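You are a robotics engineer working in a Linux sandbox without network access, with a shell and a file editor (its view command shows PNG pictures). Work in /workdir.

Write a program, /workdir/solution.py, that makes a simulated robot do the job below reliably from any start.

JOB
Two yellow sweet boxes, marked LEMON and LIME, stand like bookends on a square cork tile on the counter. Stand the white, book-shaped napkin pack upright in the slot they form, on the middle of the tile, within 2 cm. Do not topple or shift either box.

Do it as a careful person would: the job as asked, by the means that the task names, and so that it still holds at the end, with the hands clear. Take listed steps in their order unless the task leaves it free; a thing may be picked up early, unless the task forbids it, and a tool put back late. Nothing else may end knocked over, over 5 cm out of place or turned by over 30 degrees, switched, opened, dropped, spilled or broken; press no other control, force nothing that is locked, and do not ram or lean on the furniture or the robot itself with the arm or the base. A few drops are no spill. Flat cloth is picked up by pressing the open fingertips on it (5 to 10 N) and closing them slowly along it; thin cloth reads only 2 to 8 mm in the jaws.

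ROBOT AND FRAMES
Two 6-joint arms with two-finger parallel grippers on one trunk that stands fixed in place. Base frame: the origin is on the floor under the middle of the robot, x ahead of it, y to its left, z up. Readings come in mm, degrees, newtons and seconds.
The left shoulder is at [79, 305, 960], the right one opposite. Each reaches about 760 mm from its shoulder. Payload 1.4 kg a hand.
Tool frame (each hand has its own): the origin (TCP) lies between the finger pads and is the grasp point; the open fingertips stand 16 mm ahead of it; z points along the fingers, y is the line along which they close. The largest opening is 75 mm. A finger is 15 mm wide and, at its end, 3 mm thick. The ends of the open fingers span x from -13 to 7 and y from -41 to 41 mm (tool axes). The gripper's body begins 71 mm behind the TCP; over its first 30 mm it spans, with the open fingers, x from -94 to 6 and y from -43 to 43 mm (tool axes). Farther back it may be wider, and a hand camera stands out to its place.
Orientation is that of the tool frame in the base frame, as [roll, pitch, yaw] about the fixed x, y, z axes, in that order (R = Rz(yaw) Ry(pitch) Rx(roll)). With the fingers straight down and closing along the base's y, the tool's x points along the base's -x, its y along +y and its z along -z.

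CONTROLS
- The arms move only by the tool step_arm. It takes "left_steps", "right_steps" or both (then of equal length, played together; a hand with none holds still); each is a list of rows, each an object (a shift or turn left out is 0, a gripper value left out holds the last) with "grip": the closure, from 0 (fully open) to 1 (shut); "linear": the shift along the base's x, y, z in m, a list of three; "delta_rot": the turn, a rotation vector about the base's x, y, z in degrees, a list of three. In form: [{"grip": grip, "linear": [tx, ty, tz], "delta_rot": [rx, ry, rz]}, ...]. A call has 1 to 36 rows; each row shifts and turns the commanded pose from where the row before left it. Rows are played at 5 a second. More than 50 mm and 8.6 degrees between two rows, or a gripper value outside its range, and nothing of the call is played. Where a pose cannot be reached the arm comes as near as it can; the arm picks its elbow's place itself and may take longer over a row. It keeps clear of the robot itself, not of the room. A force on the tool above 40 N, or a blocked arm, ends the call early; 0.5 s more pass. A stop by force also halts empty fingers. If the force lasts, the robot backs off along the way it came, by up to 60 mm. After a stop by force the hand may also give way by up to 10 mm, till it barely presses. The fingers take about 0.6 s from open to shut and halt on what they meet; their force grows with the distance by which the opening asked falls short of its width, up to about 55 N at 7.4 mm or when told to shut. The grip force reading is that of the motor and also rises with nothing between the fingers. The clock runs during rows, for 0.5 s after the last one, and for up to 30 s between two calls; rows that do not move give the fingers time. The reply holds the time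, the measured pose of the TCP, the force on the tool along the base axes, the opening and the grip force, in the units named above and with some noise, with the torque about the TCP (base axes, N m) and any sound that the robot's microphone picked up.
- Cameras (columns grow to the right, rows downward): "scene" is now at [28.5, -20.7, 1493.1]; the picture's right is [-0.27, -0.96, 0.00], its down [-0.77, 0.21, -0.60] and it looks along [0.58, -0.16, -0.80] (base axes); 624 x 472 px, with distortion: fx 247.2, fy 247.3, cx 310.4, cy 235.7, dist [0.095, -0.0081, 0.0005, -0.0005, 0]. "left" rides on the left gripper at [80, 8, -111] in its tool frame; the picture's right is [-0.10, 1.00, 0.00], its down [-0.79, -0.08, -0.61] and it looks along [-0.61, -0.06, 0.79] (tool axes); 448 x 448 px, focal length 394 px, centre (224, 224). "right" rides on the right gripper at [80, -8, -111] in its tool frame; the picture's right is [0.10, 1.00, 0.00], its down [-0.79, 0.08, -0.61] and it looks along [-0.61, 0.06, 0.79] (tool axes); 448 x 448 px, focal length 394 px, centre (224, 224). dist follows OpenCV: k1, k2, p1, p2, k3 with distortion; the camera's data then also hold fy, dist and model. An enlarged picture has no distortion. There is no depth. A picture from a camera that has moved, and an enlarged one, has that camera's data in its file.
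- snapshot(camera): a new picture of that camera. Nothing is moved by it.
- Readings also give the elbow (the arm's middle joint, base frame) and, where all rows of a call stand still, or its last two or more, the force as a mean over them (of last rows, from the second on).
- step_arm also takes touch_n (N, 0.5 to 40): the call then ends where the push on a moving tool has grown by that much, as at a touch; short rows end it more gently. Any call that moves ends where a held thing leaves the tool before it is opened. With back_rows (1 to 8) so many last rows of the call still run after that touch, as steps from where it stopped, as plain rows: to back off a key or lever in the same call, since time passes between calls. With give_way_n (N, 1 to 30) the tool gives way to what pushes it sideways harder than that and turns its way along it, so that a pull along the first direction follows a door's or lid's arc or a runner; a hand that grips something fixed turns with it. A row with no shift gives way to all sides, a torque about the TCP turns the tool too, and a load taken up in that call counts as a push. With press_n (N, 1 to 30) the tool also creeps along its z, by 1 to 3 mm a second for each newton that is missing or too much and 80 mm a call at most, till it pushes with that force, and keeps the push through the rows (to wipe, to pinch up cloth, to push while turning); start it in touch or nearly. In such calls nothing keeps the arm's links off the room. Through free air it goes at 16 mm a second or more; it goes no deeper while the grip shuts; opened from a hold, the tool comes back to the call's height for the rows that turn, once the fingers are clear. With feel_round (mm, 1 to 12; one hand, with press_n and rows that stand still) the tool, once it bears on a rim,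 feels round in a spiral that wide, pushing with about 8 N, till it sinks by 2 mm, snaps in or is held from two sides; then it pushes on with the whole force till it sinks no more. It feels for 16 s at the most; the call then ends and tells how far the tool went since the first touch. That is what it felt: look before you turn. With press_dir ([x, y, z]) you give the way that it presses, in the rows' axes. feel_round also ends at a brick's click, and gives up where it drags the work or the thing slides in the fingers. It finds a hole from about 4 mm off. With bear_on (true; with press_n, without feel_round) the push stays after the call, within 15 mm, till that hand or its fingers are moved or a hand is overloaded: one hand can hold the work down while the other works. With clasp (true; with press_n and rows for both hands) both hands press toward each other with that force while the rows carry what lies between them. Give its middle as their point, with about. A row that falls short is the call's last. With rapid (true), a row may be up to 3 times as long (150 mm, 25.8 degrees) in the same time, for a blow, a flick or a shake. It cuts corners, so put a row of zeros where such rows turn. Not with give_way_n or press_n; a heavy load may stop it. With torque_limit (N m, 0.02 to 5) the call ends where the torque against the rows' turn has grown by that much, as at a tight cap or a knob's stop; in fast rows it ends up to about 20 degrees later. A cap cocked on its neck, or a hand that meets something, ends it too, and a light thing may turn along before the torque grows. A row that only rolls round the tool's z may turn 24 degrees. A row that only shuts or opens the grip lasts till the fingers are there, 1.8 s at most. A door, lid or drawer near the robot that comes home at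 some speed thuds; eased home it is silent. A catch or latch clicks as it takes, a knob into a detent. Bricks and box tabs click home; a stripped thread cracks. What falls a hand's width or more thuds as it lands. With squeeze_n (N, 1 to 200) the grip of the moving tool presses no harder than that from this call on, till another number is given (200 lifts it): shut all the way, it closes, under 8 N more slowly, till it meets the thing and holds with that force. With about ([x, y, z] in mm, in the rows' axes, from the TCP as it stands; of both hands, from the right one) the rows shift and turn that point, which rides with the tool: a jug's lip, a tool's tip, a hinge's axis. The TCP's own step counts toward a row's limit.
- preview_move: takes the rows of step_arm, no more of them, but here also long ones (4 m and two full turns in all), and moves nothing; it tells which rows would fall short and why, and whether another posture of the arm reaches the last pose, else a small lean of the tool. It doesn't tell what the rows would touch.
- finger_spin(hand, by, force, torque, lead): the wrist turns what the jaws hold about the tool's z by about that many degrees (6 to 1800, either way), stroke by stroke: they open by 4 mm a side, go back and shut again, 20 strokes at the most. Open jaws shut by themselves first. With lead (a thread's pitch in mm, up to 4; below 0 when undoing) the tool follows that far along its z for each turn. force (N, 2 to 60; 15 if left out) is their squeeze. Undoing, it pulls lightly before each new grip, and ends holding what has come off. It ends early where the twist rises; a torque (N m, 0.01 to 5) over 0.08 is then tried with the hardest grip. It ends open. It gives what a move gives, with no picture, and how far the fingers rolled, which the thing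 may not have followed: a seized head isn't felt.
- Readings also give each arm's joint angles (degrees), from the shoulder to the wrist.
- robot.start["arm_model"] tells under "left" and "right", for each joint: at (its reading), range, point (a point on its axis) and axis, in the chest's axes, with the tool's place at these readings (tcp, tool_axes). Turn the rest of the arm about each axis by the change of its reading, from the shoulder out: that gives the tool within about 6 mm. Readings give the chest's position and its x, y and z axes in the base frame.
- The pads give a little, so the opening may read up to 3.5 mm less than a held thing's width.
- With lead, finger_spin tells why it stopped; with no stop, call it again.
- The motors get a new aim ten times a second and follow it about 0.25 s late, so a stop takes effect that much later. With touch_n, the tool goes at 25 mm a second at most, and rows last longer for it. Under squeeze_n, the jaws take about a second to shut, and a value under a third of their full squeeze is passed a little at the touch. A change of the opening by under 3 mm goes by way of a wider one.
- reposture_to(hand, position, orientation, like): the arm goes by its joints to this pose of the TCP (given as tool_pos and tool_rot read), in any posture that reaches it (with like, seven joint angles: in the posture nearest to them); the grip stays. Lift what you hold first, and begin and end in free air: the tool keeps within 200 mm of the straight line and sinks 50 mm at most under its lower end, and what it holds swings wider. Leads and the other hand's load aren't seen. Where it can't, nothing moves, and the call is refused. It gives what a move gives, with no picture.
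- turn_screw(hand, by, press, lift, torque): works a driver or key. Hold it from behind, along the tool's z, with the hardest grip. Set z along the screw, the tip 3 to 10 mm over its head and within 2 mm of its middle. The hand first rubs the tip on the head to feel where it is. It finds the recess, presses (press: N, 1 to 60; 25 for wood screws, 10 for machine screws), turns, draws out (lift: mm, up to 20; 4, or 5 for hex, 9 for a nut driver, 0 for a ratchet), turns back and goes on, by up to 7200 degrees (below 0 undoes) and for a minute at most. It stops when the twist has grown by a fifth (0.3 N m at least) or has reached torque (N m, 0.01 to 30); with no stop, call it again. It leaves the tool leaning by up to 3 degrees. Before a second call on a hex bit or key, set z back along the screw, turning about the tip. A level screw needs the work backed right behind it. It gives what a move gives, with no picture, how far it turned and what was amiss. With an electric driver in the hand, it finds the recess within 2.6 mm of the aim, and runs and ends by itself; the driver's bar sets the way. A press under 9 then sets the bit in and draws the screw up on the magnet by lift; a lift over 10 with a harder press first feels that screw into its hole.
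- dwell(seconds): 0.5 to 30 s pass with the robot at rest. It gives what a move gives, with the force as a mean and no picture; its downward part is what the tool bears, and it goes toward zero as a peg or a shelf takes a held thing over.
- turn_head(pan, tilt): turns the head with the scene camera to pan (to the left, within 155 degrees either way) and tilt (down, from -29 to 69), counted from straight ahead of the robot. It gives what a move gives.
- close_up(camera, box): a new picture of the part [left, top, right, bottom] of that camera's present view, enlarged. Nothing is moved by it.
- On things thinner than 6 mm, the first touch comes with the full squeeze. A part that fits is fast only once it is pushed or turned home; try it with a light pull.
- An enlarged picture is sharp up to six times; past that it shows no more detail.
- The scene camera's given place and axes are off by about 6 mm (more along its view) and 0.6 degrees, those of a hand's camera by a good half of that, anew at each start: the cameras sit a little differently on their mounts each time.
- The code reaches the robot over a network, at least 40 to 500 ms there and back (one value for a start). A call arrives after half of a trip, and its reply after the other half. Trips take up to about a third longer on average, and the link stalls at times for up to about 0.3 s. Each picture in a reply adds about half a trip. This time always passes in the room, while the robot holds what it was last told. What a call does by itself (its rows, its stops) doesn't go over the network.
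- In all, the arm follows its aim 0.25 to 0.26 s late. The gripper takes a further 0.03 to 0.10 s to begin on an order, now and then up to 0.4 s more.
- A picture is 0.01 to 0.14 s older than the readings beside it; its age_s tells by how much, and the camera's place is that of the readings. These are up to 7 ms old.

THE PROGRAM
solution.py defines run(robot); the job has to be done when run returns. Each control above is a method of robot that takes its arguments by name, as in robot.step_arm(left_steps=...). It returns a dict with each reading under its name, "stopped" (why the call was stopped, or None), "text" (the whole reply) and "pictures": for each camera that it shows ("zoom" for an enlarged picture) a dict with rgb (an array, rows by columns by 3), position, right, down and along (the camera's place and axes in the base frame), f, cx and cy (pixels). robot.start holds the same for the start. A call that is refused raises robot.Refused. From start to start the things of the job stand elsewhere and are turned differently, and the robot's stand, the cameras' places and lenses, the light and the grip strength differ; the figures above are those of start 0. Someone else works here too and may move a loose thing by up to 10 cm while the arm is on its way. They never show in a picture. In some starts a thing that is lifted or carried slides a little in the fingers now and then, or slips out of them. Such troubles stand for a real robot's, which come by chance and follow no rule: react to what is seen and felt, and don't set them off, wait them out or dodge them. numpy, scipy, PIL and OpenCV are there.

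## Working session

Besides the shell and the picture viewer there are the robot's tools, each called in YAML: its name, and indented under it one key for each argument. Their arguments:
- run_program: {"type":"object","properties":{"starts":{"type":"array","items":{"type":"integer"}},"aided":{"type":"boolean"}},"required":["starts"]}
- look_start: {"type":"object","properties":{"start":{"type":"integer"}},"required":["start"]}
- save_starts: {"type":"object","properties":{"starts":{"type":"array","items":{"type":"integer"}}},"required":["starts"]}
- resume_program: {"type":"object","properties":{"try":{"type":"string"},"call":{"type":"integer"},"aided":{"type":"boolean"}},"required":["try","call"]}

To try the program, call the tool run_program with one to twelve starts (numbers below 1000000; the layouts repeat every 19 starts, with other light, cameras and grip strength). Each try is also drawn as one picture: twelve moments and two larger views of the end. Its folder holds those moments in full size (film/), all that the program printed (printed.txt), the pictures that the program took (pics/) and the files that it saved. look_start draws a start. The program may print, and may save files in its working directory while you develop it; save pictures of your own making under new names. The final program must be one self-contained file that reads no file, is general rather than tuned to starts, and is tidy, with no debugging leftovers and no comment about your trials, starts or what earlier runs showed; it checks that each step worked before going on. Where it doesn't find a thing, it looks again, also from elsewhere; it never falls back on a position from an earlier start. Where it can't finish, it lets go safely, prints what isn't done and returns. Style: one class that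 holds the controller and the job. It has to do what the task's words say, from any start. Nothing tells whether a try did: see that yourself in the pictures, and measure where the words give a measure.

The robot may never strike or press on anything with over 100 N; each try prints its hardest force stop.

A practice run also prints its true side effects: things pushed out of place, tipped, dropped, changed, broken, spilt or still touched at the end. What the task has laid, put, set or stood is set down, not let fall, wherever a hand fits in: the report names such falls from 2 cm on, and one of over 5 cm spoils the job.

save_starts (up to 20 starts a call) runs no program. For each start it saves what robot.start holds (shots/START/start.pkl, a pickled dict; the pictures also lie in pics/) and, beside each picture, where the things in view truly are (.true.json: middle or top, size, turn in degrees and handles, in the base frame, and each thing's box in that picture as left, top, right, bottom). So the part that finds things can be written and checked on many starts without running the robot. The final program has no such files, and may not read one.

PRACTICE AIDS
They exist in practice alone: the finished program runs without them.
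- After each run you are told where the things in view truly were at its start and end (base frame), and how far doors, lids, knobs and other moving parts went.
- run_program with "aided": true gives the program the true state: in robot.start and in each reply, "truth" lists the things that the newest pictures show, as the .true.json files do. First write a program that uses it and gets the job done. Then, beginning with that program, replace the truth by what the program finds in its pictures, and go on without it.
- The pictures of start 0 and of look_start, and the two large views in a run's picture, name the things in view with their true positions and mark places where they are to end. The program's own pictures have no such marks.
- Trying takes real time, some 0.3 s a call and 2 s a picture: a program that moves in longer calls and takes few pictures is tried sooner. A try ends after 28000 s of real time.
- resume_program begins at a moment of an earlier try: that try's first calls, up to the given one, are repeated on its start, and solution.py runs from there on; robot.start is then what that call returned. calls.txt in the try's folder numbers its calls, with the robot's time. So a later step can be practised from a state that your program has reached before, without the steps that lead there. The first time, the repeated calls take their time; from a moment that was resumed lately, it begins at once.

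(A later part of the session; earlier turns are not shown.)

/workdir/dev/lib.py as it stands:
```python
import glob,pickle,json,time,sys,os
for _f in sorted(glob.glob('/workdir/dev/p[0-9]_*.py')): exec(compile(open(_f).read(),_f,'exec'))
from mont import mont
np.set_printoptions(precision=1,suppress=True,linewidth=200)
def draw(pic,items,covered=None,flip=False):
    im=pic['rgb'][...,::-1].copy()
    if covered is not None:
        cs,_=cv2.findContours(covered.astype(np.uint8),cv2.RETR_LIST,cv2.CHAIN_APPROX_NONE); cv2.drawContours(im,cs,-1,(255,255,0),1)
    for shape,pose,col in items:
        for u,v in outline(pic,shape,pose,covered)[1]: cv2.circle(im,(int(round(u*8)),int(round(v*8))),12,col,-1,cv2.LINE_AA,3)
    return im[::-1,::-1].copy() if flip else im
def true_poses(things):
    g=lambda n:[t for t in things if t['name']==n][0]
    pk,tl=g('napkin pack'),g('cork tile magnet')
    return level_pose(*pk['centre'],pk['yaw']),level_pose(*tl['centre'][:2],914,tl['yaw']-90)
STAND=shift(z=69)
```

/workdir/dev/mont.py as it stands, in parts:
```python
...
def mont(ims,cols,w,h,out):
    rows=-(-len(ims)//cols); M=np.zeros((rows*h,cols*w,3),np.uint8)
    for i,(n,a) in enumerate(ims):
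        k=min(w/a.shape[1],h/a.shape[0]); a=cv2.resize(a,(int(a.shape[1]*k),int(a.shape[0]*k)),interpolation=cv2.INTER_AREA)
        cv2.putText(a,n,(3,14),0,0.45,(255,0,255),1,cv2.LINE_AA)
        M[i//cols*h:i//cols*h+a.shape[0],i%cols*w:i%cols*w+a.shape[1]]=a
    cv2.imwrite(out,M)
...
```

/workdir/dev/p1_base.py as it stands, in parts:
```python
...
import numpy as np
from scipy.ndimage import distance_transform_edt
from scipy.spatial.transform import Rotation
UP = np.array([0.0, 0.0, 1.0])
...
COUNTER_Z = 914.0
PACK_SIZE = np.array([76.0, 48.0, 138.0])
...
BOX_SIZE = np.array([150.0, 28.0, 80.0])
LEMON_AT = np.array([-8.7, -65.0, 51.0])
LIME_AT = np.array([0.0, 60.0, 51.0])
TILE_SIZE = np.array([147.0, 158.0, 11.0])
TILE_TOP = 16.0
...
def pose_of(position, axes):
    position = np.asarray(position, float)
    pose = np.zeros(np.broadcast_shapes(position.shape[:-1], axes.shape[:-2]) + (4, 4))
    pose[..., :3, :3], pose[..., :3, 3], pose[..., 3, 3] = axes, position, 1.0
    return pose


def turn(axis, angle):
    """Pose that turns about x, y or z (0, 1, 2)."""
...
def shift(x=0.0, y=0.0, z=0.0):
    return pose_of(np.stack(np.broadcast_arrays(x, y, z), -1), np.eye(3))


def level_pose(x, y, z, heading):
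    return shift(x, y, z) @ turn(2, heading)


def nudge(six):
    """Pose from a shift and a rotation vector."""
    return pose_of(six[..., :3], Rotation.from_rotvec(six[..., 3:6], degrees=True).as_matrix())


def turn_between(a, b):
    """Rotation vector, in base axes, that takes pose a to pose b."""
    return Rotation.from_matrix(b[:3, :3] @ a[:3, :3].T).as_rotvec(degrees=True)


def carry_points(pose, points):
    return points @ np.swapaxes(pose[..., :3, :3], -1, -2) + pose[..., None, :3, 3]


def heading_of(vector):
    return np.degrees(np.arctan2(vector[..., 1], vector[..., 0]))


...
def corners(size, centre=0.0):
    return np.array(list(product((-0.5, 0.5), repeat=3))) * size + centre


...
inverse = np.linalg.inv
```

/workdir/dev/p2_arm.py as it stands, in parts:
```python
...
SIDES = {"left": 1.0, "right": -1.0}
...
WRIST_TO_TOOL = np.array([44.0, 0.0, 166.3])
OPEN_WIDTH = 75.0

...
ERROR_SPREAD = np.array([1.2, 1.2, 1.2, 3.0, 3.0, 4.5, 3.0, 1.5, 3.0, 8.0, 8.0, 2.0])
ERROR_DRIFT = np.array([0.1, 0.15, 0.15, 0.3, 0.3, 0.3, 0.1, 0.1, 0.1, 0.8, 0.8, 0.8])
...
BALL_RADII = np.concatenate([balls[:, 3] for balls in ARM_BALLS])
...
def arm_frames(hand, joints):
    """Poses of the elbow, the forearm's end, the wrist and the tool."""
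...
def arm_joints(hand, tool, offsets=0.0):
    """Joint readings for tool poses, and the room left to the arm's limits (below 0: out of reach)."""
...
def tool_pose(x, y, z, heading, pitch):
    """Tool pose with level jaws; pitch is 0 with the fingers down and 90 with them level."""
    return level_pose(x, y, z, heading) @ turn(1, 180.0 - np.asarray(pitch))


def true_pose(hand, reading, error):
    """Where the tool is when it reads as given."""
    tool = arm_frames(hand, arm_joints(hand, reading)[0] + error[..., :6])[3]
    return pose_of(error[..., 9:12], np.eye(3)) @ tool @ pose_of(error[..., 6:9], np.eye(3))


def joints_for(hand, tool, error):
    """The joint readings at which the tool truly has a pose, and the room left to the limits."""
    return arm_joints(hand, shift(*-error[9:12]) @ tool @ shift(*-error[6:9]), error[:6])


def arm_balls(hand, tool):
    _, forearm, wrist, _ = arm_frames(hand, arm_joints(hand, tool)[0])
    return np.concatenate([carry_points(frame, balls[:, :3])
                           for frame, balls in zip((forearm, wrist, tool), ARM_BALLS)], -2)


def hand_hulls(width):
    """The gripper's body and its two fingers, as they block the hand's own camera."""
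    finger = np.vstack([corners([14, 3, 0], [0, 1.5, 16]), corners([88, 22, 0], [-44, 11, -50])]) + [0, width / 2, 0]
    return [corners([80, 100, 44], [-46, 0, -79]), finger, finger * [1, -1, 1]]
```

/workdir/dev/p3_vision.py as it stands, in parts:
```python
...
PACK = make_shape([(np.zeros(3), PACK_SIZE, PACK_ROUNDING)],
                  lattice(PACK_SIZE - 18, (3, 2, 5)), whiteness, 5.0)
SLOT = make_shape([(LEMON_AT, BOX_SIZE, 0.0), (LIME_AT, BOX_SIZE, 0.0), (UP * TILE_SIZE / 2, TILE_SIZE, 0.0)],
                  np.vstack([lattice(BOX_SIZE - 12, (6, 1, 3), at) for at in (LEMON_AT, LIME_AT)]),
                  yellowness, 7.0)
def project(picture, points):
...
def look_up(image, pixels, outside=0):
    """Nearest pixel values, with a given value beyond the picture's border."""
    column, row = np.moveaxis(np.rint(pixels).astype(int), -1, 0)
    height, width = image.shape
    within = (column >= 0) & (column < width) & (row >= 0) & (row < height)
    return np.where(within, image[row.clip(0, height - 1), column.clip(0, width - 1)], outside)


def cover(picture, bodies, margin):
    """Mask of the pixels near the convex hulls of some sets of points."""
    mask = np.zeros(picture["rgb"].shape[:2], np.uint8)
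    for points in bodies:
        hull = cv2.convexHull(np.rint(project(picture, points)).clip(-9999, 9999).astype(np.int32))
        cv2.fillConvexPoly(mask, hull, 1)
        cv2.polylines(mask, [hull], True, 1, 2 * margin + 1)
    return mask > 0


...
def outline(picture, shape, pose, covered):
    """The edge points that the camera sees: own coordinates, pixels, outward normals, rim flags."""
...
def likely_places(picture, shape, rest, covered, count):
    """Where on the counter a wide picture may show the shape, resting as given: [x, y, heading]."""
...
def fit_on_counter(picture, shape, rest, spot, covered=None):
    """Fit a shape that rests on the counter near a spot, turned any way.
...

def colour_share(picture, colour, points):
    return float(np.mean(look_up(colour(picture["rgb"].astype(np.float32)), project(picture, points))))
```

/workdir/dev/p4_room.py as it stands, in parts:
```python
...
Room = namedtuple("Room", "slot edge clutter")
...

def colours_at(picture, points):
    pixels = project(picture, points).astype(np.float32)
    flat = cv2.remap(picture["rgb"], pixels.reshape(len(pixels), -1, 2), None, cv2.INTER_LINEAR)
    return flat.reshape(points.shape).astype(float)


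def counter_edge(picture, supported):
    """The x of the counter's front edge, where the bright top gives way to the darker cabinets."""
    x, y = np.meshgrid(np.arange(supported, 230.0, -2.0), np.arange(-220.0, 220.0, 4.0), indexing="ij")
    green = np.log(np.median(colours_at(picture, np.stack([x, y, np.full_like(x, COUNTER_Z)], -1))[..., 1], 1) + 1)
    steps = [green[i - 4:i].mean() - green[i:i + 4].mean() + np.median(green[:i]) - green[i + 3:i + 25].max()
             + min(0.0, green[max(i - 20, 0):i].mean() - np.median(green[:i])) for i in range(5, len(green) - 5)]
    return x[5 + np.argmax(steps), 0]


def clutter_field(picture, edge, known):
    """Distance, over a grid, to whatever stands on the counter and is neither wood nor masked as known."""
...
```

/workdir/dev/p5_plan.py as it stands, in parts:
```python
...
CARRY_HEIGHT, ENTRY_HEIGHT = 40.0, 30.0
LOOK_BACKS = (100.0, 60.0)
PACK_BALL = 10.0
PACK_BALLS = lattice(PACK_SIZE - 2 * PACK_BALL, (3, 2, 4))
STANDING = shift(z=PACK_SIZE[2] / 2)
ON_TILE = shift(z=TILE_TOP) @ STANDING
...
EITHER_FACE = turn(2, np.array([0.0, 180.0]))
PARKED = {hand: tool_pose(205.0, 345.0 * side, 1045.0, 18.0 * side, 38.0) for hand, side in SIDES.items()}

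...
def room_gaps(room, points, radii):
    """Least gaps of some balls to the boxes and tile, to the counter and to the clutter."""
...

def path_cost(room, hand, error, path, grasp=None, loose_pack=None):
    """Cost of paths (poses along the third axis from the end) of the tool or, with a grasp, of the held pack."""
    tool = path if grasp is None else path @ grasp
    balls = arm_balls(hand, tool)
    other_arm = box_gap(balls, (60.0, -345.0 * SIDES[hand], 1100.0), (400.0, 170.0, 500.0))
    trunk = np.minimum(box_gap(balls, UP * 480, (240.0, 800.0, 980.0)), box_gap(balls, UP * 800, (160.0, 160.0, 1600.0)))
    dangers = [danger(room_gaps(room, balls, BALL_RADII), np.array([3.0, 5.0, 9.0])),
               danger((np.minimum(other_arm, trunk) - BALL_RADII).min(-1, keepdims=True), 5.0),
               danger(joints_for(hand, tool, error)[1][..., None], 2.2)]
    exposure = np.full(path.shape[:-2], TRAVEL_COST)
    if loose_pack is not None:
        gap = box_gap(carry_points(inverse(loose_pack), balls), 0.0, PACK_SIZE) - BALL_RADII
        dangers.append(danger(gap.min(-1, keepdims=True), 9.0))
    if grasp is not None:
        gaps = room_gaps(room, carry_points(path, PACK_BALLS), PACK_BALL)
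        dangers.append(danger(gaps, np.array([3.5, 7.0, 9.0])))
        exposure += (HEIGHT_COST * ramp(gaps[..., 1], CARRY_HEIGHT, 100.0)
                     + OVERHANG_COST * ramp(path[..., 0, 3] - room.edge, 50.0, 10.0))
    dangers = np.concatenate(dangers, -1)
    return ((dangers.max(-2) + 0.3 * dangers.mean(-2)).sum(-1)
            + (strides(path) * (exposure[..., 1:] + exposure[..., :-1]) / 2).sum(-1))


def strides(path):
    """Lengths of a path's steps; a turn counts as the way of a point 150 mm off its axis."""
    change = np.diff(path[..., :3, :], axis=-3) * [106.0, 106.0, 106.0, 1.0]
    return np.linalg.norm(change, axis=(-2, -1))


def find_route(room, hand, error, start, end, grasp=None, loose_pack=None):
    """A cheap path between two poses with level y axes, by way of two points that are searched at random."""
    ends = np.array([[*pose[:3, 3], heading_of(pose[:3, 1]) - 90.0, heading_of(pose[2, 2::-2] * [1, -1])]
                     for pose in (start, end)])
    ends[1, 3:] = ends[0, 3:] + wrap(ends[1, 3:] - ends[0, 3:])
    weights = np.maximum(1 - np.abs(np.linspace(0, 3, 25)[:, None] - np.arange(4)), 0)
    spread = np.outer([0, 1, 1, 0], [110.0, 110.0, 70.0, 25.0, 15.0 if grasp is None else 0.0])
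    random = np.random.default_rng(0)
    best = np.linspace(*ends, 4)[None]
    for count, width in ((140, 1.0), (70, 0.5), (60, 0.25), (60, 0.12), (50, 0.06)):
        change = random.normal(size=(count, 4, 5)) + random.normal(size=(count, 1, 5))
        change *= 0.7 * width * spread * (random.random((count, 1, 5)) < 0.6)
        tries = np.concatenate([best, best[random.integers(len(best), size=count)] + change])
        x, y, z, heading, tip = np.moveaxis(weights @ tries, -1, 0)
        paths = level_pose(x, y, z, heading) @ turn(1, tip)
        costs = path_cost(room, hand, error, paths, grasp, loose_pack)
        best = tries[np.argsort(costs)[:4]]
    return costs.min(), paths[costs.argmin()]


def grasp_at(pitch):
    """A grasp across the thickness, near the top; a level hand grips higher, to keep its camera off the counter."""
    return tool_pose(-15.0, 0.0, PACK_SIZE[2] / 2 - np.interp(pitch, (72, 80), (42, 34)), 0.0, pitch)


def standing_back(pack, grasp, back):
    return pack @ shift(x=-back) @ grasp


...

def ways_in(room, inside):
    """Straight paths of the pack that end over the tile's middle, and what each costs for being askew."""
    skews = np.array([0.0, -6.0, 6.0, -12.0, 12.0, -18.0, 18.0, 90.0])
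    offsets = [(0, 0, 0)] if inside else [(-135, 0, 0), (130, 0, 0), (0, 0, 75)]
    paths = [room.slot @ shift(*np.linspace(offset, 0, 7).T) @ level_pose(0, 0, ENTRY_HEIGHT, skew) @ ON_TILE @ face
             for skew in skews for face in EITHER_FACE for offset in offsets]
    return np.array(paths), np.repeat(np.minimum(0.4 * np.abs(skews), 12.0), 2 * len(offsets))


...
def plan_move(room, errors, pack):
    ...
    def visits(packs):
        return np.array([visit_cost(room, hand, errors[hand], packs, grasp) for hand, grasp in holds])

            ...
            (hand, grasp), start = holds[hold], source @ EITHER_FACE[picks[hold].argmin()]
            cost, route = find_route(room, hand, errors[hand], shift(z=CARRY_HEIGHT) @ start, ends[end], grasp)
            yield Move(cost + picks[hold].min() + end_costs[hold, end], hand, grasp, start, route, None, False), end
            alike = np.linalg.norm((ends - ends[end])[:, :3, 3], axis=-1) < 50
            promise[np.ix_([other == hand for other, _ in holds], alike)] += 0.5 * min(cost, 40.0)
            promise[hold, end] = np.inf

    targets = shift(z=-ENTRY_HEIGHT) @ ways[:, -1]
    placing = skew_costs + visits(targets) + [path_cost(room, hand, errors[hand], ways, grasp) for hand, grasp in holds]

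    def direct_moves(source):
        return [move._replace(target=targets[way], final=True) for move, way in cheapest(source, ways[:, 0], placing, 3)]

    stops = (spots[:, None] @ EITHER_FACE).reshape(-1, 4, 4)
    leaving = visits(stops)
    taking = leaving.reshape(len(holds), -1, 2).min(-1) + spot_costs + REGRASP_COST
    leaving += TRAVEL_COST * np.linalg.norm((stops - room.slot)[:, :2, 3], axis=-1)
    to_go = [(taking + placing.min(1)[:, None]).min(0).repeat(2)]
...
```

```bash
cd /workdir/dev && python - <<'E'
s=open('p5_plan.py').read()
a=s.index("def standing_back"); b=s.index("def ways_in")
s=s[:a]+'''def approach(packs, grasp):
    """The tool's path to resting packs, from where it first looks at them."""
    return packs[..., None, :, :] @ shift(x=-np.array([*LOOK_BACKS, 0.0])) @ grasp


def ways_out(packs, grasp):
    """The tool's paths from packs that it lets go: backward, slanting or upward."""
    ends = np.array([[-65.0, 0.0, 20.0], [-45.0, 0.0, 55.0], [-5.0, 0.0, 75.0]])
    return packs[..., None, None, :, :] @ pose_of(np.linspace(0, ends, 3, axis=1), np.eye(3)) @ grasp


def visit_cost(room, hand, error, packs, grasp):
    reach = joints_for(hand, packs @ grasp, error)[1] > 0
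    costs = np.full(reach.shape, np.inf)
    costs[reach] = path_cost(room, hand, error, approach(packs[reach], grasp))
    return costs


'''+s[b:]
s=s.replace('''    placing = skew_costs + visits(targets) + [path_cost(room, hand, errors[hand], ways, grasp) for hand, grasp in holds]
''','''    placing = skew_costs + [path_cost(room, hand, errors[hand], ways, grasp)
                            + path_cost(room, hand, errors[hand], ways_out(targets, grasp)).min(-1)
                            for hand, grasp in holds]
''')
s=s.replace("level_pose(0, 0, ENTRY_HEIGHT, skew)","level_pose(0, SLOT_MIDDLE, ENTRY_HEIGHT, skew)")
open('p5_plan.py','w').write(s)
s=open('p1_base.py').read()
s=s.replace("TILE_SIZE =","SLOT_MIDDLE = (LEMON_AT[1] + LIME_AT[1]) / 2\nTILE_SIZE =")
open('p1_base.py','w').write(s)
E
python t_plan.py
```

```text
0  13.3 l p65 FINAL hd -40 skew 0 near room 34 zmax 46 xmin 13 1.9s
1  18.8 l p50 stage [487.  80. 983.] hd 15 room 47 zmax 40 xmin 190 3.7s |  11.1 r p55 FINAL hd -28 skew 0 far room 41 zmax 46 xmin 190 1.9s
2  18.4 l p50 stage [507.  80. 983.] hd 15 room 41 zmax 40 xmin 160 3.8s |  10.7 r p55 FINAL hd -8 skew 0 far room 56 zmax 46 xmin 160 1.9s
3  19.5 r p65 FINAL hd 63 skew 0 far room 25 zmax 69 xmin 209 3.8s
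4  16.2 r p60 FINAL hd 41 skew 0 near room 34 zmax 46 xmin 78 3.8s
5  10.4 r p55 FINAL hd 62 skew 0 far room 47 zmax 46 xmin 111 1.9s
6  20.4 l p50 stage [477. 160. 983.] hd 30 room 41 zmax 40 xmin 130 3.8s |  12.4 r p60 FINAL hd 50 skew 0 near room 48 zmax 51 xmin 43 1.8s
7  19.4 l p50 stage [477. 160. 983.] hd 30 room 41 zmax 40 xmin 130 3.5s |  11.2 r p60 FINAL hd 28 skew 0 far room 57 zmax 52 xmin 130 1.7s
8  12.1 l p80 FINAL hd -55 skew 0 near room 21 zmax 46 xmin 229 1.8s
9  25.1 r p70 FINAL hd 45 skew -6 above room 49 zmax 121 xmin 70 3.3s
10  20.6 l p50 stage [497. 200. 983.] hd 30 room 47 zmax 40 xmin 93 3.4s |  12.7 r p70 FINAL hd 60 skew 0 near room 31 zmax 49 xmin 44 1.7s
11  18.0 r p55 FINAL hd -19 skew 0 above room 56 zmax 121 xmin 95 3.7s
12  29.5 r p70 FINAL hd -16 skew 90 near room 35 zmax 46 xmin 153 2.0s
13   8.8 r p60 FINAL hd -25 skew 0 near room 49 zmax 46 xmin 43 1.8s
14  18.7 l p45 stage [457. 160. 983.] hd 30 room 35 zmax 40 xmin 160 3.7s |  10.3 r p55 FINAL hd 20 skew 0 far room 49 zmax 46 xmin 160 1.9s
15  30.9 r p65 FINAL hd -8 skew -90 far room 45 zmax 46 xmin 148 2.1s
16   9.1 l p65 FINAL hd -52 skew 0 near room 29 zmax 46 xmin 71 1.8s
17  18.9 l p55 stage [577.  80. 983.] hd 15 room 27 zmax 40 xmin 130 3.0s |  10.6 r p70 FINAL hd 7 skew 0 near room 62 zmax 46 xmin 42 1.7s
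18  20.7 r p65 FINAL hd -45 skew 0 above room 26 zmax 121 xmin 93 3.7s
```

```bash
cd /workdir/dev && cat >> p3_vision.py <<'E'
E
python - <<'E'
s=open('p3_vision.py').read()
a=s.index("def colour_share")
s=s[:a]+'''def slid_by(picture, held, covered):
    """How far the top edge of the held pack shows below where it should be."""
    drop, across = np.meshgrid(np.arange(-6.0, 52.0, 0.5), np.arange(-9.0, 10.0), indexing="ij")
    points = carry_points(held, np.stack([0 * drop, across, -drop], -1) + (PACK_SIZE / 2 - 2) * [-1, 0, 1])
    shades = np.log(np.median(colours_at(picture, points), 1) + 25)
    steps = np.abs(shades[6:] - shades[:-6]).mean(-1) * ~look_up(covered, project(picture, points[3:-3, 9]), True)
    return drop[3 + steps.argmax(), 0] if steps.max() > 0.2 else 0.0
'''
r=open('p4_room.py').read()
a=r.index("def colours_at"); b=r.index("def counter_edge")
s=s.replace("def cover(picture",r[a:b]+"def cover(picture")
open('p3_vision.py','w').write(s); open('p4_room.py','w').write(r[:a]+r[b:])
s=open('p5_plan.py').read()
s=s.replace('''def find_route(''','''def thinned(path, stride):
    """The poses of a path that lie about a stride apart, without the first and with the last."""
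    way = np.cumsum(strides(path))
    marks = np.linspace(0, way[-1], int(way[-1] / stride) + 2)[1:-1]
    return path[np.unique(np.append(np.abs(way - marks[:, None]).argmin(1) + 1, len(way)))]


def find_route(''')
s=s.replace('''def grasp_at(''','''def viewpoint(room, hand, error, pack, like):
    """A free tool pose from which the hand's camera sees the slot, with the joints near those of another pose."""
    heading, pitch, aside, rise, distance = np.random.default_rng(0).uniform(
        (-90, 35, -12, 14, 240), (90, 72, 12, 28, 350), (2000, 5)).T
    seen_at = shift(*CAMERA_AT) @ turn(1, -rise) @ turn(0, aside) @ shift(z=distance)
    tools = tool_pose(*room.slot[:3, 3] + 40 * UP, heading, pitch) @ shift(*-seen_at[:, :3, 3].T)
    unlike = np.abs(arm_joints(hand, tools)[0] - arm_joints(hand, like)[0]).sum(-1)
    return tools[np.argmin(path_cost(room, hand, error, tools[:, None], None, pack, SEARCH_MARGIN) + 0.02 * unlike)]


def grasp_at(''')
s=s.replace("def path_cost(room, hand, error, path, grasp=None, loose_pack=None):","def path_cost(room, hand, error, path, grasp=None, loose_pack=None, margin=0.0):")
s=s.replace("room_gaps(room, balls, BALL_RADII), np","room_gaps(room, balls, BALL_RADII + margin), np")
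s=s.replace("def find_route(room, hand, error, start, end, grasp=None, loose_pack=None):","def find_route(room, hand, error, start, end, grasp=None, loose_pack=None, margin=0.0):")
s=s.replace("paths, grasp, loose_pack)","paths, grasp, loose_pack, margin)")
s=s.replace("LOOK_BACKS =","SEARCH_MARGIN = 20.0\nLOOK_BACKS =")
open('p5_plan.py','w').write(s)
s=open('p2_arm.py').read()
s=s.replace("OPEN_WIDTH = 75.0","CAMERA_AT = np.array([80.0, 0.0, -111.0])")
open('p2_arm.py','w').write(s)
E
cat > p6_job.py <<'E'


# --------------------------------------------------------------------- job

HEAD_VIEWS = ((-3.0, 48.0), (25.0, 52.0), (-30.0, 52.0), (0.0, 65.0))
GOOD_FIT, FAIR_FIT = 0.78, 0.6
ON_TARGET, ALLOWED = 12.0, 20.0
ATTEMPTS = 10
STILL = {"linear": [0.0, 0.0, 0.0]}


class NapkinJob:
    """Looks, plans one carry, does it, and looks again until the pack stands in the slot."""

    def __init__(self, robot):
        self.robot = robot
        self.state = dict(robot.start)
        self.command = {hand: self.reading(hand) for hand in SIDES}
        self.trim = {hand: np.zeros(6) for hand in SIDES}
        self.error = {hand: np.zeros(len(ERROR_SPREAD)) for hand in SIDES}
        self.doubt = {}
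        self.room = self.pack = self.grasp = self.busy = None
        self.trail = []

    # Moving

    def reading(self, hand):
        axes = Rotation.from_euler("xyz", self.state[hand + "_tool_rot"], degrees=True).as_matrix()
        return pose_of(self.state[hand + "_tool_pos"], axes)

    def tool(self, hand):
        return true_pose(hand, self.reading(hand), self.error[hand])

    def play(self, hand, rows, **options):
        for first in range(0, len(rows), 36):
            self.state.update(self.robot.step_arm(**{hand + "_steps": rows[first:first + 36]}, **options))
            if self.state["stopped"]:
                self.command[hand], self.trim[hand] = self.reading(hand), np.zeros(6)
                raise RuntimeError(f"the {hand} arm was stopped: {self.state['stopped']}")

    def follow(self, hand, poses, stride=25.0):
        """Lead the tool through true poses, by at most a stride each row."""
        rows = []
        for pose in poses:
            goal = arm_frames(hand, joints_for(hand, pose, self.error[hand])[0])[3]
            trim = nudge(self.trim[hand])
            goal = pose_of(goal[:3, 3] + trim[:3, 3], trim[:3, :3] @ goal[:3, :3])
            way, spin = (goal - self.command[hand])[:3, 3], turn_between(self.command[hand], goal)
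            count = int(max(np.linalg.norm(way) / stride, np.linalg.norm(spin) / 8.0)) + 1
            rows += [{"linear": list(way / count / 1000), "delta_rot": list(spin / count)}] * count
            self.command[hand] = goal
        self.play(hand, rows)

    def arrive(self, hand, pose, within):
        """Trim away the soft joints' sag until the tool is at a pose."""
        for tries_left in range(4, -1, -1):
            tool = self.tool(hand)
            miss = np.append((pose - tool)[:3, 3], turn_between(tool, pose))
            size = np.abs(miss * [1, 1, 1, 2, 2, 2]).max()
            if size < within or (not tries_left and size < within + 6):
                return
            if tries_left:
                self.trim[hand] = np.clip(self.trim[hand] + 0.8 * miss, -MOST_TRIM, MOST_TRIM)
                self.follow(hand, [pose])
        raise RuntimeError(f"the {hand} hand does not get to its place")

    def go(self, hand, pose, within, stride=25.0):
        self.follow(hand, [pose], stride)
        self.arrive(hand, pose, within)

    def travel(self, hand, pose):
        """Take the empty hand to a pose, round everything that is known."""
        _, route = find_route(self.room, hand, self.error[hand], self.tool(hand), pose, None, self.pack,
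                              0.0 if hand in self.doubt else SEARCH_MARGIN)
        self.trim[hand] = np.zeros(6)
        self.follow(hand, thinned(route, 35.0), 45.0)

    def grip(self, hand, closure):
        self.play(hand, [{"grip": closure}, STILL])

    def holds_pack(self, hand):
        return abs(self.state[hand + "_width"] - PACK_SIZE[1]) < 6

    def raise_hands(self):
        for hand in SIDES:
            start = self.tool(hand)
            self.follow(hand, [shift(-20.0, 0.0, max(0.0, COUNTER_Z + 106 - start[2, 3])) @ start, PARKED[hand]], 40.0)
            self.grip(hand, 0.0)

    def use(self, hand):
        """Park the hand that is over the counter, unless it is the given one."""
        if self.busy not in (None, hand):
            self.travel(self.busy, PARKED[self.busy])
        self.busy = hand

    # Looking with the head

    def snapshot(self, camera):
        return self.robot.snapshot(camera=camera)["pictures"][camera]

    def close_up(self, wide, point, half):
        height, width = wide["rgb"].shape[:2]
        column, row = project(wide, np.asarray(point)).clip(half, (width - half, height - half)).astype(int).tolist()
        box = [column - half, row - half, column + half, row + half]
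        return self.robot.close_up(camera="scene", box=box)["pictures"]["zoom"]

    def find_slot(self, wide):
        """The slot's fit and the enlarged picture that shows it, or None twice."""
        for spot in likely_places(wide, SLOT, np.eye(4), cover(wide, [], 0), 3):
            picture = self.close_up(wide, (*spot[:2], COUNTER_Z + 60), 60)
            fit = fit_on_counter(picture, SLOT, np.eye(4), spot)
            if fit.quality > FAIR_FIT:
                return fit, picture
        return None, None

    def find_pack(self, wide, slot, slot_picture):
        """The pack's pose, on the tile or on the counter, or None."""
        fit = fit_in_slot(slot_picture, slot.pose)
        if fit.quality > GOOD_FIT:
            return self.room.slot @ level_pose(*fit.state[:2], 0.0, fit.state[2]) @ ON_TILE
        for rests in ([STANDING], [ON_SIDE, FLAT]):
            for spot in likely_places(wide, PACK, rests[-1], cover(wide, [], 0), 3):
                picture = self.close_up(wide, (*spot[:2], COUNTER_Z + rests[0][2, 3]), 48)
                fit, rest = max(((fit_on_counter(picture, PACK, rest, spot), rest) for rest in rests),
                                key=lambda pair: pair[0].quality)
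                if fit.quality > GOOD_FIT:
                    return level_pose(*fit.state[:2], COUNTER_Z, fit.state[2]) @ rest
        return None

    def survey(self):
        """With both hands parked, find the slot, the pack and the free room."""
        self.use(None)
        for pan, tilt in HEAD_VIEWS:
            self.state.update(self.robot.turn_head(pan=pan, tilt=tilt))
            wide = self.snapshot("scene")
            fit, picture = self.find_slot(wide)
            if fit is None:
                continue
            slot = level_pose(*fit.state[:2], COUNTER_Z, fit.state[2])
            self.room = Room(slot, None, None)
            self.pack = self.find_pack(wide, fit, picture)
            if self.pack is None:
                continue
            known = [carry_points(self.pack, corners(PACK_SIZE))]
            known += [carry_points(fit.pose, corners(size, centre)) for centre, size, _ in SLOT.blocks]
            known += [corners(2 * radius, centre) for hand in SIDES
                      for centre, radius in zip(arm_balls(hand, self.tool(hand)), BALL_RADII)]
            edge = counter_edge(wide, slot[0, 3])
            self.room = Room(slot, edge, clutter_field(wide, edge, cover(wide, known, 6)))
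            return
        raise RuntimeError("the pack and the slot were not both found")

    # Looking with a hand

    def own_cover(self, hand, picture):
        hulls = hand_hulls(self.state[hand + "_width"])
        if self.grasp is not None:
            hulls.append(carry_points(inverse(self.grasp), corners(PACK_SIZE)))
        return cover(picture, [carry_points(self.reading(hand), hull) for hull in hulls], 10)

    def sight(self, hand, shape, pose, spread, reach):
        """Find a thing near a pose with the hand's camera, and learn the arm's error from it; None if unseen."""
        picture, reading = self.snapshot(hand), self.reading(hand)
        count = len(ERROR_SPREAD)

        def moved(state):
            return pose @ level_pose(state[..., count], state[..., count + 1], 0.0, state[..., count + 2])

        doubt = self.doubt.get(hand, np.diag(ERROR_SPREAD ** 2)) + np.diag(ERROR_DRIFT ** 2)
        fit = fit_shape(picture, shape, lambda state: reading @ inverse(true_pose(hand, reading, state)) @ moved(state),
                        np.append(self.error[hand], np.zeros(3)), block_diag(doubt, np.diag(np.square(spread))),
                        covered=self.own_cover(hand, picture), reach=reach, contrast=2.0)
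        if fit.quality < FAIR_FIT:
            return None
        self.error[hand], self.doubt[hand] = fit.state[:count], fit.covariance[:count, :count]
        return moved(fit.state)

    def calibrate(self, move):
        """Let a hand look at the slot in postures like those of a move."""
        hand = move.hand
        self.use(hand)
        for pack in (move.target, move.source):
            self.travel(hand, viewpoint(self.room, hand, self.error[hand], self.pack, pack @ move.grasp))
            self.sight(hand, SLOT, self.room.slot, (0.5, 0.5, 0.4), 90)
        if hand not in self.doubt:
            raise RuntimeError(f"the {hand} hand's camera does not show the slot")

    def check_grasp(self, hand):
        """Make sure of the pack in the fingers, and follow it if it has slid."""
        if not self.holds_pack(hand):
            raise RuntimeError("the pack is not in the fingers")
        picture, reading = self.snapshot(hand), self.reading(hand)
        covered = cover(picture, [carry_points(reading, hand_hulls(0.0)[0])], 8)
        held = reading @ inverse(self.grasp)
        slid = held @ shift(z=-slid_by(picture, held, covered))
        fit = fit_shape(picture, PACK, lambda six: slid @ nudge(six), np.zeros(6),
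                        np.diag(np.square((8.0, 2.0, 2.0, 1.5, 4.0, 1.0))), covered=covered, reach=12, colour_weight=0)
        if fit.quality > FAIR_FIT and np.abs(fit.state[[0, 4]]).max() > 5:
            self.grasp = inverse(fit.pose) @ reading
        elif np.linalg.norm((slid - held)[:3, 3]) > 4:
            self.grasp = inverse(slid) @ reading

    # Handling the pack

    def pick(self, move):
        hand, pack = move.hand, move.source
        self.use(hand)
        self.travel(hand, approach(pack, move.grasp)[0])
        for step, (spread, reach) in enumerate((((6.0, 6.0, 1.5), 75), ((2.0, 2.0, 1.0), 30))):
            self.go(hand, approach(pack, move.grasp)[step], 6.0)
            pack = self.sight(hand, PACK, pack, spread, reach)
            if pack is None:
                raise RuntimeError("the pack is not where it was")
            self.pack = pack
        self.go(hand, approach(pack, move.grasp)[1], 4.0)
        self.grasp = move.grasp
        self.go(hand, pack @ move.grasp, 3.0, 15.0)
        self.grip(hand, 1.0)
        tool = inverse(pack) @ self.tool(hand)
        self.grasp = shift(tool[0, 3], 0.0, tool[2, 3]) @ turn(1, turn_between(move.grasp, tool)[1]) @ pose_of(
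            np.zeros(3), move.grasp[:3, :3])
        self.trail = [move.route[0]]
        if not self.holds_pack(hand):
            raise RuntimeError("the fingers did not close on the pack")

    def carry(self, hand, poses, within):
        """Take the pack through poses, with a look at the grasp every few of them."""
        for part in np.array_split(poses, np.ceil(len(poses) / 5)):
            self.follow(hand, part @ self.grasp)
            self.trail += list(part)
            self.check_grasp(hand)
            self.go(hand, part[-1] @ self.grasp, within)

    def set_down(self, hand, target):
        """Lower the pack until it bears on its support."""
        self.go(hand, shift(z=10.0) @ target @ self.grasp, 3.0, 10.0)
        self.play(hand, [STILL] * 10, press_n=3.0, press_dir=[0.0, 0.0, -1.0])
        self.play(hand, [STILL] * 2)
        self.command[hand], self.trim[hand] = self.reading(hand), np.zeros(6)
        self.pack = target

    def let_go(self, hand):
        self.grip(hand, 0.0)
        ways = ways_out(self.tool(hand) @ inverse(self.grasp), self.grasp)
        self.grasp = None
        self.follow(hand, ways[path_cost(self.room, hand, self.error[hand], ways).argmin()], 15.0)

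    def perform(self, move):
        hand = move.hand
        self.pick(move)
        self.carry(hand, move.route[:1], 5.0)
        self.carry(hand, thinned(move.route, 22.0), 6.0)
        if move.final:
            self.sight(hand, SLOT, self.room.slot, (0.5, 0.5, 0.4), 24)
            self.go(hand, move.route[-1] @ self.grasp, 3.0)
            self.carry(hand, np.linspace(move.route[-1], shift(z=ENTRY_HEIGHT) @ move.target, 11)[1:], 3.0)
        self.set_down(hand, move.target)
        self.let_go(hand)

    # The job

    def off_target(self):
        """How far the pack stands from the tile's middle; infinite if it does not stand on the tile."""
        if abs(self.pack[2, 3] - COUNTER_Z - ON_TILE[2, 3]) > 1:
            return np.inf
        return np.hypot(*(self.pack - self.room.slot)[:2, 3])

    def next_move(self):
        move = plan_move(self.room, self.error, self.pack)
        while move is not None and move.hand not in self.doubt:
            self.calibrate(move)
            move = plan_move(self.room, self.error, self.pack)
        return move

    def run(self):
        self.raise_hands()
        for _ in range(3):
            self.survey()
            if self.off_target() < ON_TARGET:
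                print(f"Done: the pack stands {self.off_target():.0f} mm from the middle of the tile.")
                return
            self.perform(self.next_move())


def run(robot):
    NapkinJob(robot).run()
E
python - <<'E'
s=open('p6_job.py').read()
s=s.replace("STILL = {","MOST_TRIM = np.array([15.0, 15.0, 28.0, 5.0, 5.0, 5.0])\nSTILL = {")
open('p6_job.py','w').write(s)
s=open('p1_base.py').read()
s=s.replace("from scipy.ndimage","from scipy.linalg import block_diag\nfrom scipy.ndimage")
s+='''
# The ways in which the pack can rest, and the half turn that leaves its shape as it is.
STANDING = shift(z=PACK_SIZE[2] / 2)
ON_TILE = shift(z=TILE_TOP) @ STANDING
ON_SIDE = shift(z=PACK_SIZE[0] / 2) @ turn(1, 90.0)
FLAT = shift(z=PACK_SIZE[1] / 2) @ turn(1, 90.0) @ turn(2, 90.0)
EITHER_FACE = turn(2, np.array([0.0, 180.0]))
'''
open('p1_base.py','w').write(s)
s=open('p5_plan.py').read()
a=s.index("STANDING = "); b=s.index("PARKED =")
open('p5_plan.py','w').write(s[:a]+s[b:])
s=open('p3_vision.py').read()
s=s.replace('''def slid_by(''','''def fit_in_slot(picture, slot):
    """Fit the pack as standing on the tile.  The state begins with x, y and heading in the slot's frame."""
    def place(state):
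        x, y, heading, lift, roll, pitch = np.moveaxis(state, -1, 0)
        return slot @ level_pose(x, y, lift, heading) @ turn(0, roll) @ turn(1, pitch) @ ON_TILE

    nearer = LIME_AT if (picture["position"] - slot[:3, 3]) @ slot[:3, 1] > 0 else LEMON_AT
    covered = cover(picture, [carry_points(slot, corners(BOX_SIZE, nearer))], 3)
    guesses = np.outer(np.arange(-90.0, 90.0, 3.0), np.eye(6)[2])
    spread = np.array([40.0, 20.0, 9999.0, 1.5, 1.0, 1.0])
    return fit_shape(picture, PACK, place, np.zeros(6), np.diag(spread ** 2), guesses, covered, reach=90)


def slid_by(''')
open('p3_vision.py','w').write(s)
E
cat > devlog.py <<'E'


# ---- DEV LOGGER (not part of the final program)
import pickle as _pk, time as _tm, traceback as _tb
np.set_printoptions(precision=1,suppress=True,linewidth=220)
_L=[]; _fo=None; _truth={}; _depth=[0]; _job=[None]; _n=[0]
def _say(*a): print('  '*_depth[0]+' '.join(str(x) for x in a),file=_fo,flush=True)
def _tp():
    t=_truth.get('napkin pack')
    return '' if t is None else f"TRUE {np.array(t['centre'])} yaw {t.get('yaw')} tilt {t.get('tilt')}"
class _R:
    def __init__(s,r): s._r=r; s.start=r.start; s.Refused=r.Refused
    def __getattr__(s,n):
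        def f(**k):
            r=getattr(s._r,n)(**k); _n[0]+=1
            for t in r.get('truth') or []: _truth[t['name']]=t
            if n=='step_arm':
                h='left' if 'left_steps' in k else 'right'; j=_job[0]
                ex=[l for l in r['text'].split('\n') if l and not l.startswith(('left_','right_','chest','head','time','left joints','right joints'))]
                _say(f"#{_n[0]} t{r['time_s']:.0f} {h[0]} n{len(k[h+'_steps'])}",np.array(r[h+'_tool_pos']),'lag',np.array(r[h+'_tool_pos'])-j.command[h][:3,3],'trim',j.trim[h],'F',np.array(r[h+'_wrist_force']).round(),'w',r[h+'_width'],_tp(),r['stopped'] or '',*ex)
            return r
        return f
_fit=fit_shape
def fit_shape(picture,shape,*a,**k):
    f=_fit(picture,shape,*a,**k); cov=k.get('covered',a[4] if len(a)>4 else None)
    who=_tb.extract_stack()[-2].name
    _L.append((who,{x:(cv2.imencode('.png',v)[1] if x=='rgb' else v) for x,v in picture.items()},'PACK' if shape is PACK else 'SLOT',f.pose,f.quality,None if cov is None else np.packbits(cov)))
    _say(f'FIT[{len(_L)-1}]',who,_L[-1][2],f'q{f.quality:.2f} n{len(outline(picture,shape,f.pose,cov)[0])}',f.state); return f
_sb=slid_by
def slid_by(*a):
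    d=_sb(*a); _say('slid',d); return d
_pm=plan_move
def plan_move(room,errors,pack,*a):
    m=_pm(room,errors,pack,*a); _say('PLAN slot',room.slot[:2,3],round(float(heading_of(room.slot[:3,0]))),'edge',room.edge,'pack',pack[:3,3],round(float(heading_of(pack[:3,1])-90)),
      None if m is None else f"cost {m.cost:.1f} {m.hand} p{np.degrees(np.arccos(-m.grasp[2,2])):.0f} final {m.final} to {m.target[:3,3]} hd {heading_of(m.target[:3,1])-90:.0f} via {m.route[-1][:3,3]} zmax {m.route[:,2,3].max()-983:.0f}")
    _pk.dump((room.slot,room.edge,np.packbits(room.clutter==0),errors,pack),open(f'plan{_n[0]}.pkl','wb')); return m
_fr=find_route
def find_route(*a):
    c,p=_fr(*a)
    if a[5] is None: _say(f'route cost {c:.1f} len {strides(p).sum():.0f}')
    return c,p
def _wrap(name):
    g=getattr(NapkinJob,name)
    def f(s,*a,**k):
        _say(name.upper()); _depth[0]+=1
        try: return g(s,*a,**k)
        except RuntimeError as e: _say('!!',e); raise
        finally:
            if name in('pick','set_down','carry') and s.grasp is not None: _say('believed',(s.tool(s.busy)@inverse(s.grasp))[:3,3],'grasp',s.grasp[:3,3],_tp())
            _depth[0]-=1
    setattr(NapkinJob,name,f)
for _m in ('survey','calibrate','pick','carry','set_down','let_go','recover'):
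    if hasattr(NapkinJob,_m): _wrap(_m)
def run(robot):
    global _fo
    _fo=open('out.txt','w'); _L.clear(); _truth.clear(); _n[0]=0
    try:
        _job[0]=NapkinJob(_R(robot)); _job[0].run()
    finally: _pk.dump(_L,open('fits.pkl','wb'))
E
cat > build.sh <<'E'
#!/bin/bash
cd /workdir/dev; cat p[0-9]_*.py "$@" > ../solution.py; python -m py_compile ../solution.py; wc -l ../solution.py
E
cat > fits.py <<'E'
from lib import *
def load(d):
    out=[]
    for who,pic,sh,pose,q,cov in pickle.load(open(f'/workdir/runs/{d}/fits.pkl','rb')):
        pic['rgb']=cv2.imdecode(pic['rgb'],1); n=pic['rgb'].shape[:2]
        out.append((who,pic,globals()[sh],pose,q,None if cov is None else np.unpackbits(cov)[:n[0]*n[1]].reshape(n)>0))
    return out
if __name__=='__main__':
    cols,w=int(sys.argv[1]),int(sys.argv[2]); ims=[]
    for a in sys.argv[3:]:
        d,_,idx=a.partition(':'); F=load(d)
        for i in (eval('['+idx+']') if idx else range(len(F))):
            who,pic,sh,pose,q,cov=F[i]; ims.append((f'{d[9:]}[{i}] {who} {q:.2f}',draw(pic,[(sh,pose,(255,0,0))],cov,pic['rgb'].shape[1]==448)))
    mont(ims,cols,w,int(w*.85),'/workdir/pics/a.png')
E
chmod +x build.sh; ./build.sh devlog.py
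```

```text
1039 ../solution.py
```

run_program:
  starts: [13]
  aided: true

```text
start 13: the program ran to its end; ended at 69 s after 54 calls; force stops 0; side effects: none; picture: runs/006_start13/film.png
truly, at the start (base frame, mm): napkin pack middle [558.0, -9.0, 983.0], turned -180.0 degrees; cork tile magnet middle [557.0, -213.0, 922.0], turned -115.0 degrees; sweet box middle [593.0, -158.0, 965.0], turned 155.0 degrees; sweet box middle [531.0, -267.0, 965.0], turned 155.0 degrees; door release button middle [524.0, -446.0, 956.0], slid to -0.0 (shut 0.0, open 5.0); top kitchen chest drawer middle [644.0, 104.0, 784.0], slid to 0.0 (shut 0.0, open 455.0); corner cupboard door middle [454.0, -497.0, 512.0], turned to 0.0 degrees (shut 0.0, open 108.0)
truly, at the end (base frame, mm): napkin pack middle [560.0, -210.0, 999.0], turned 154.0 degrees; cork tile magnet middle [557.0, -213.0, 922.0], turned -115.0 degrees; sweet box middle [593.0, -158.0, 965.0], turned 155.0 degrees; sweet box middle [532.0, -267.0, 965.0], turned 155.0 degrees; one minute key middle [503.0, -448.0, 1050.0], slid to -0.0 (shut 0.0, open 2.0); three key middle [502.0, -448.0, 1030.0], slid to -0.0 (shut 0.0, open 2.0); melt key middle [503.0, -448.0, 1064.0], slid to -0.0 (shut 0.0, open 2.0); six key middle [502.0, -448.0, 1016.0], slid to -0.0 (shut 0.0, open 2.0); veg key middle [503.0, -448.0, 1078.0], slid to -0.0 (shut 0.0, open 2.0); nine key middle [502.0, -448.0, 1000.0], slid to -0.0 (shut 0.0, open 2.0); pizza key middle [503.0, -448.0, 1092.0], slid to -0.0 (shut 0.0, open 2.0); start key middle [502.0, -448.0, 985.0], slid to -0.0 (shut 0.0, open 2.0); thirty second key middle [524.0, -448.0, 1050.0], slid to -0.0 (shut 0.0, open 2.0); two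 key middle [524.0, -448.0, 1030.0], slid to -0.0 (shut 0.0, open 2.0); soften key middle [524.0, -448.0, 1064.0], slid to -0.0 (shut 0.0, open 2.0); five key middle [523.0, -448.0, 1016.0], slid to -0.0 (shut 0.0, open 2.0)
truly, parts that move: door release button slides from 0 (shut) to 5 (open) mm: -0 at the start, -0 to -0 on the way, -0 at the end; top kitchen chest drawer slides from 0 (shut) to 455 (open) mm: 0 at the start, 0 to 0 on the way, 0 at the end; corner cupboard door turns from 0 (shut) to 108 (open) degrees: 0 at the start, 0 to 0 on the way, 0 at the end; melt key slides from 0 (shut) to 2 (open) mm: -0 at the start, -0 to -0 on the way, -0 at the end; veg key slides from 0 (shut) to 2 (open) mm: -0 at the start, -0 to -0 on the way, -0 at the end; pizza key slides from 0 (shut) to 2 (open) mm: -0 at the start, -0 to -0 on the way, -0 at the end; start key slides from 0 (shut) to 2 (open) mm: -0 at the start, -0 to -0 on the way, -0 at the end; plate key slides from 0 (shut) to 2 (open) mm: -0 at the start, -0 to -0 on the way, -0 at the end
Done: the pack stands 7 mm from the middle of the tile.
```

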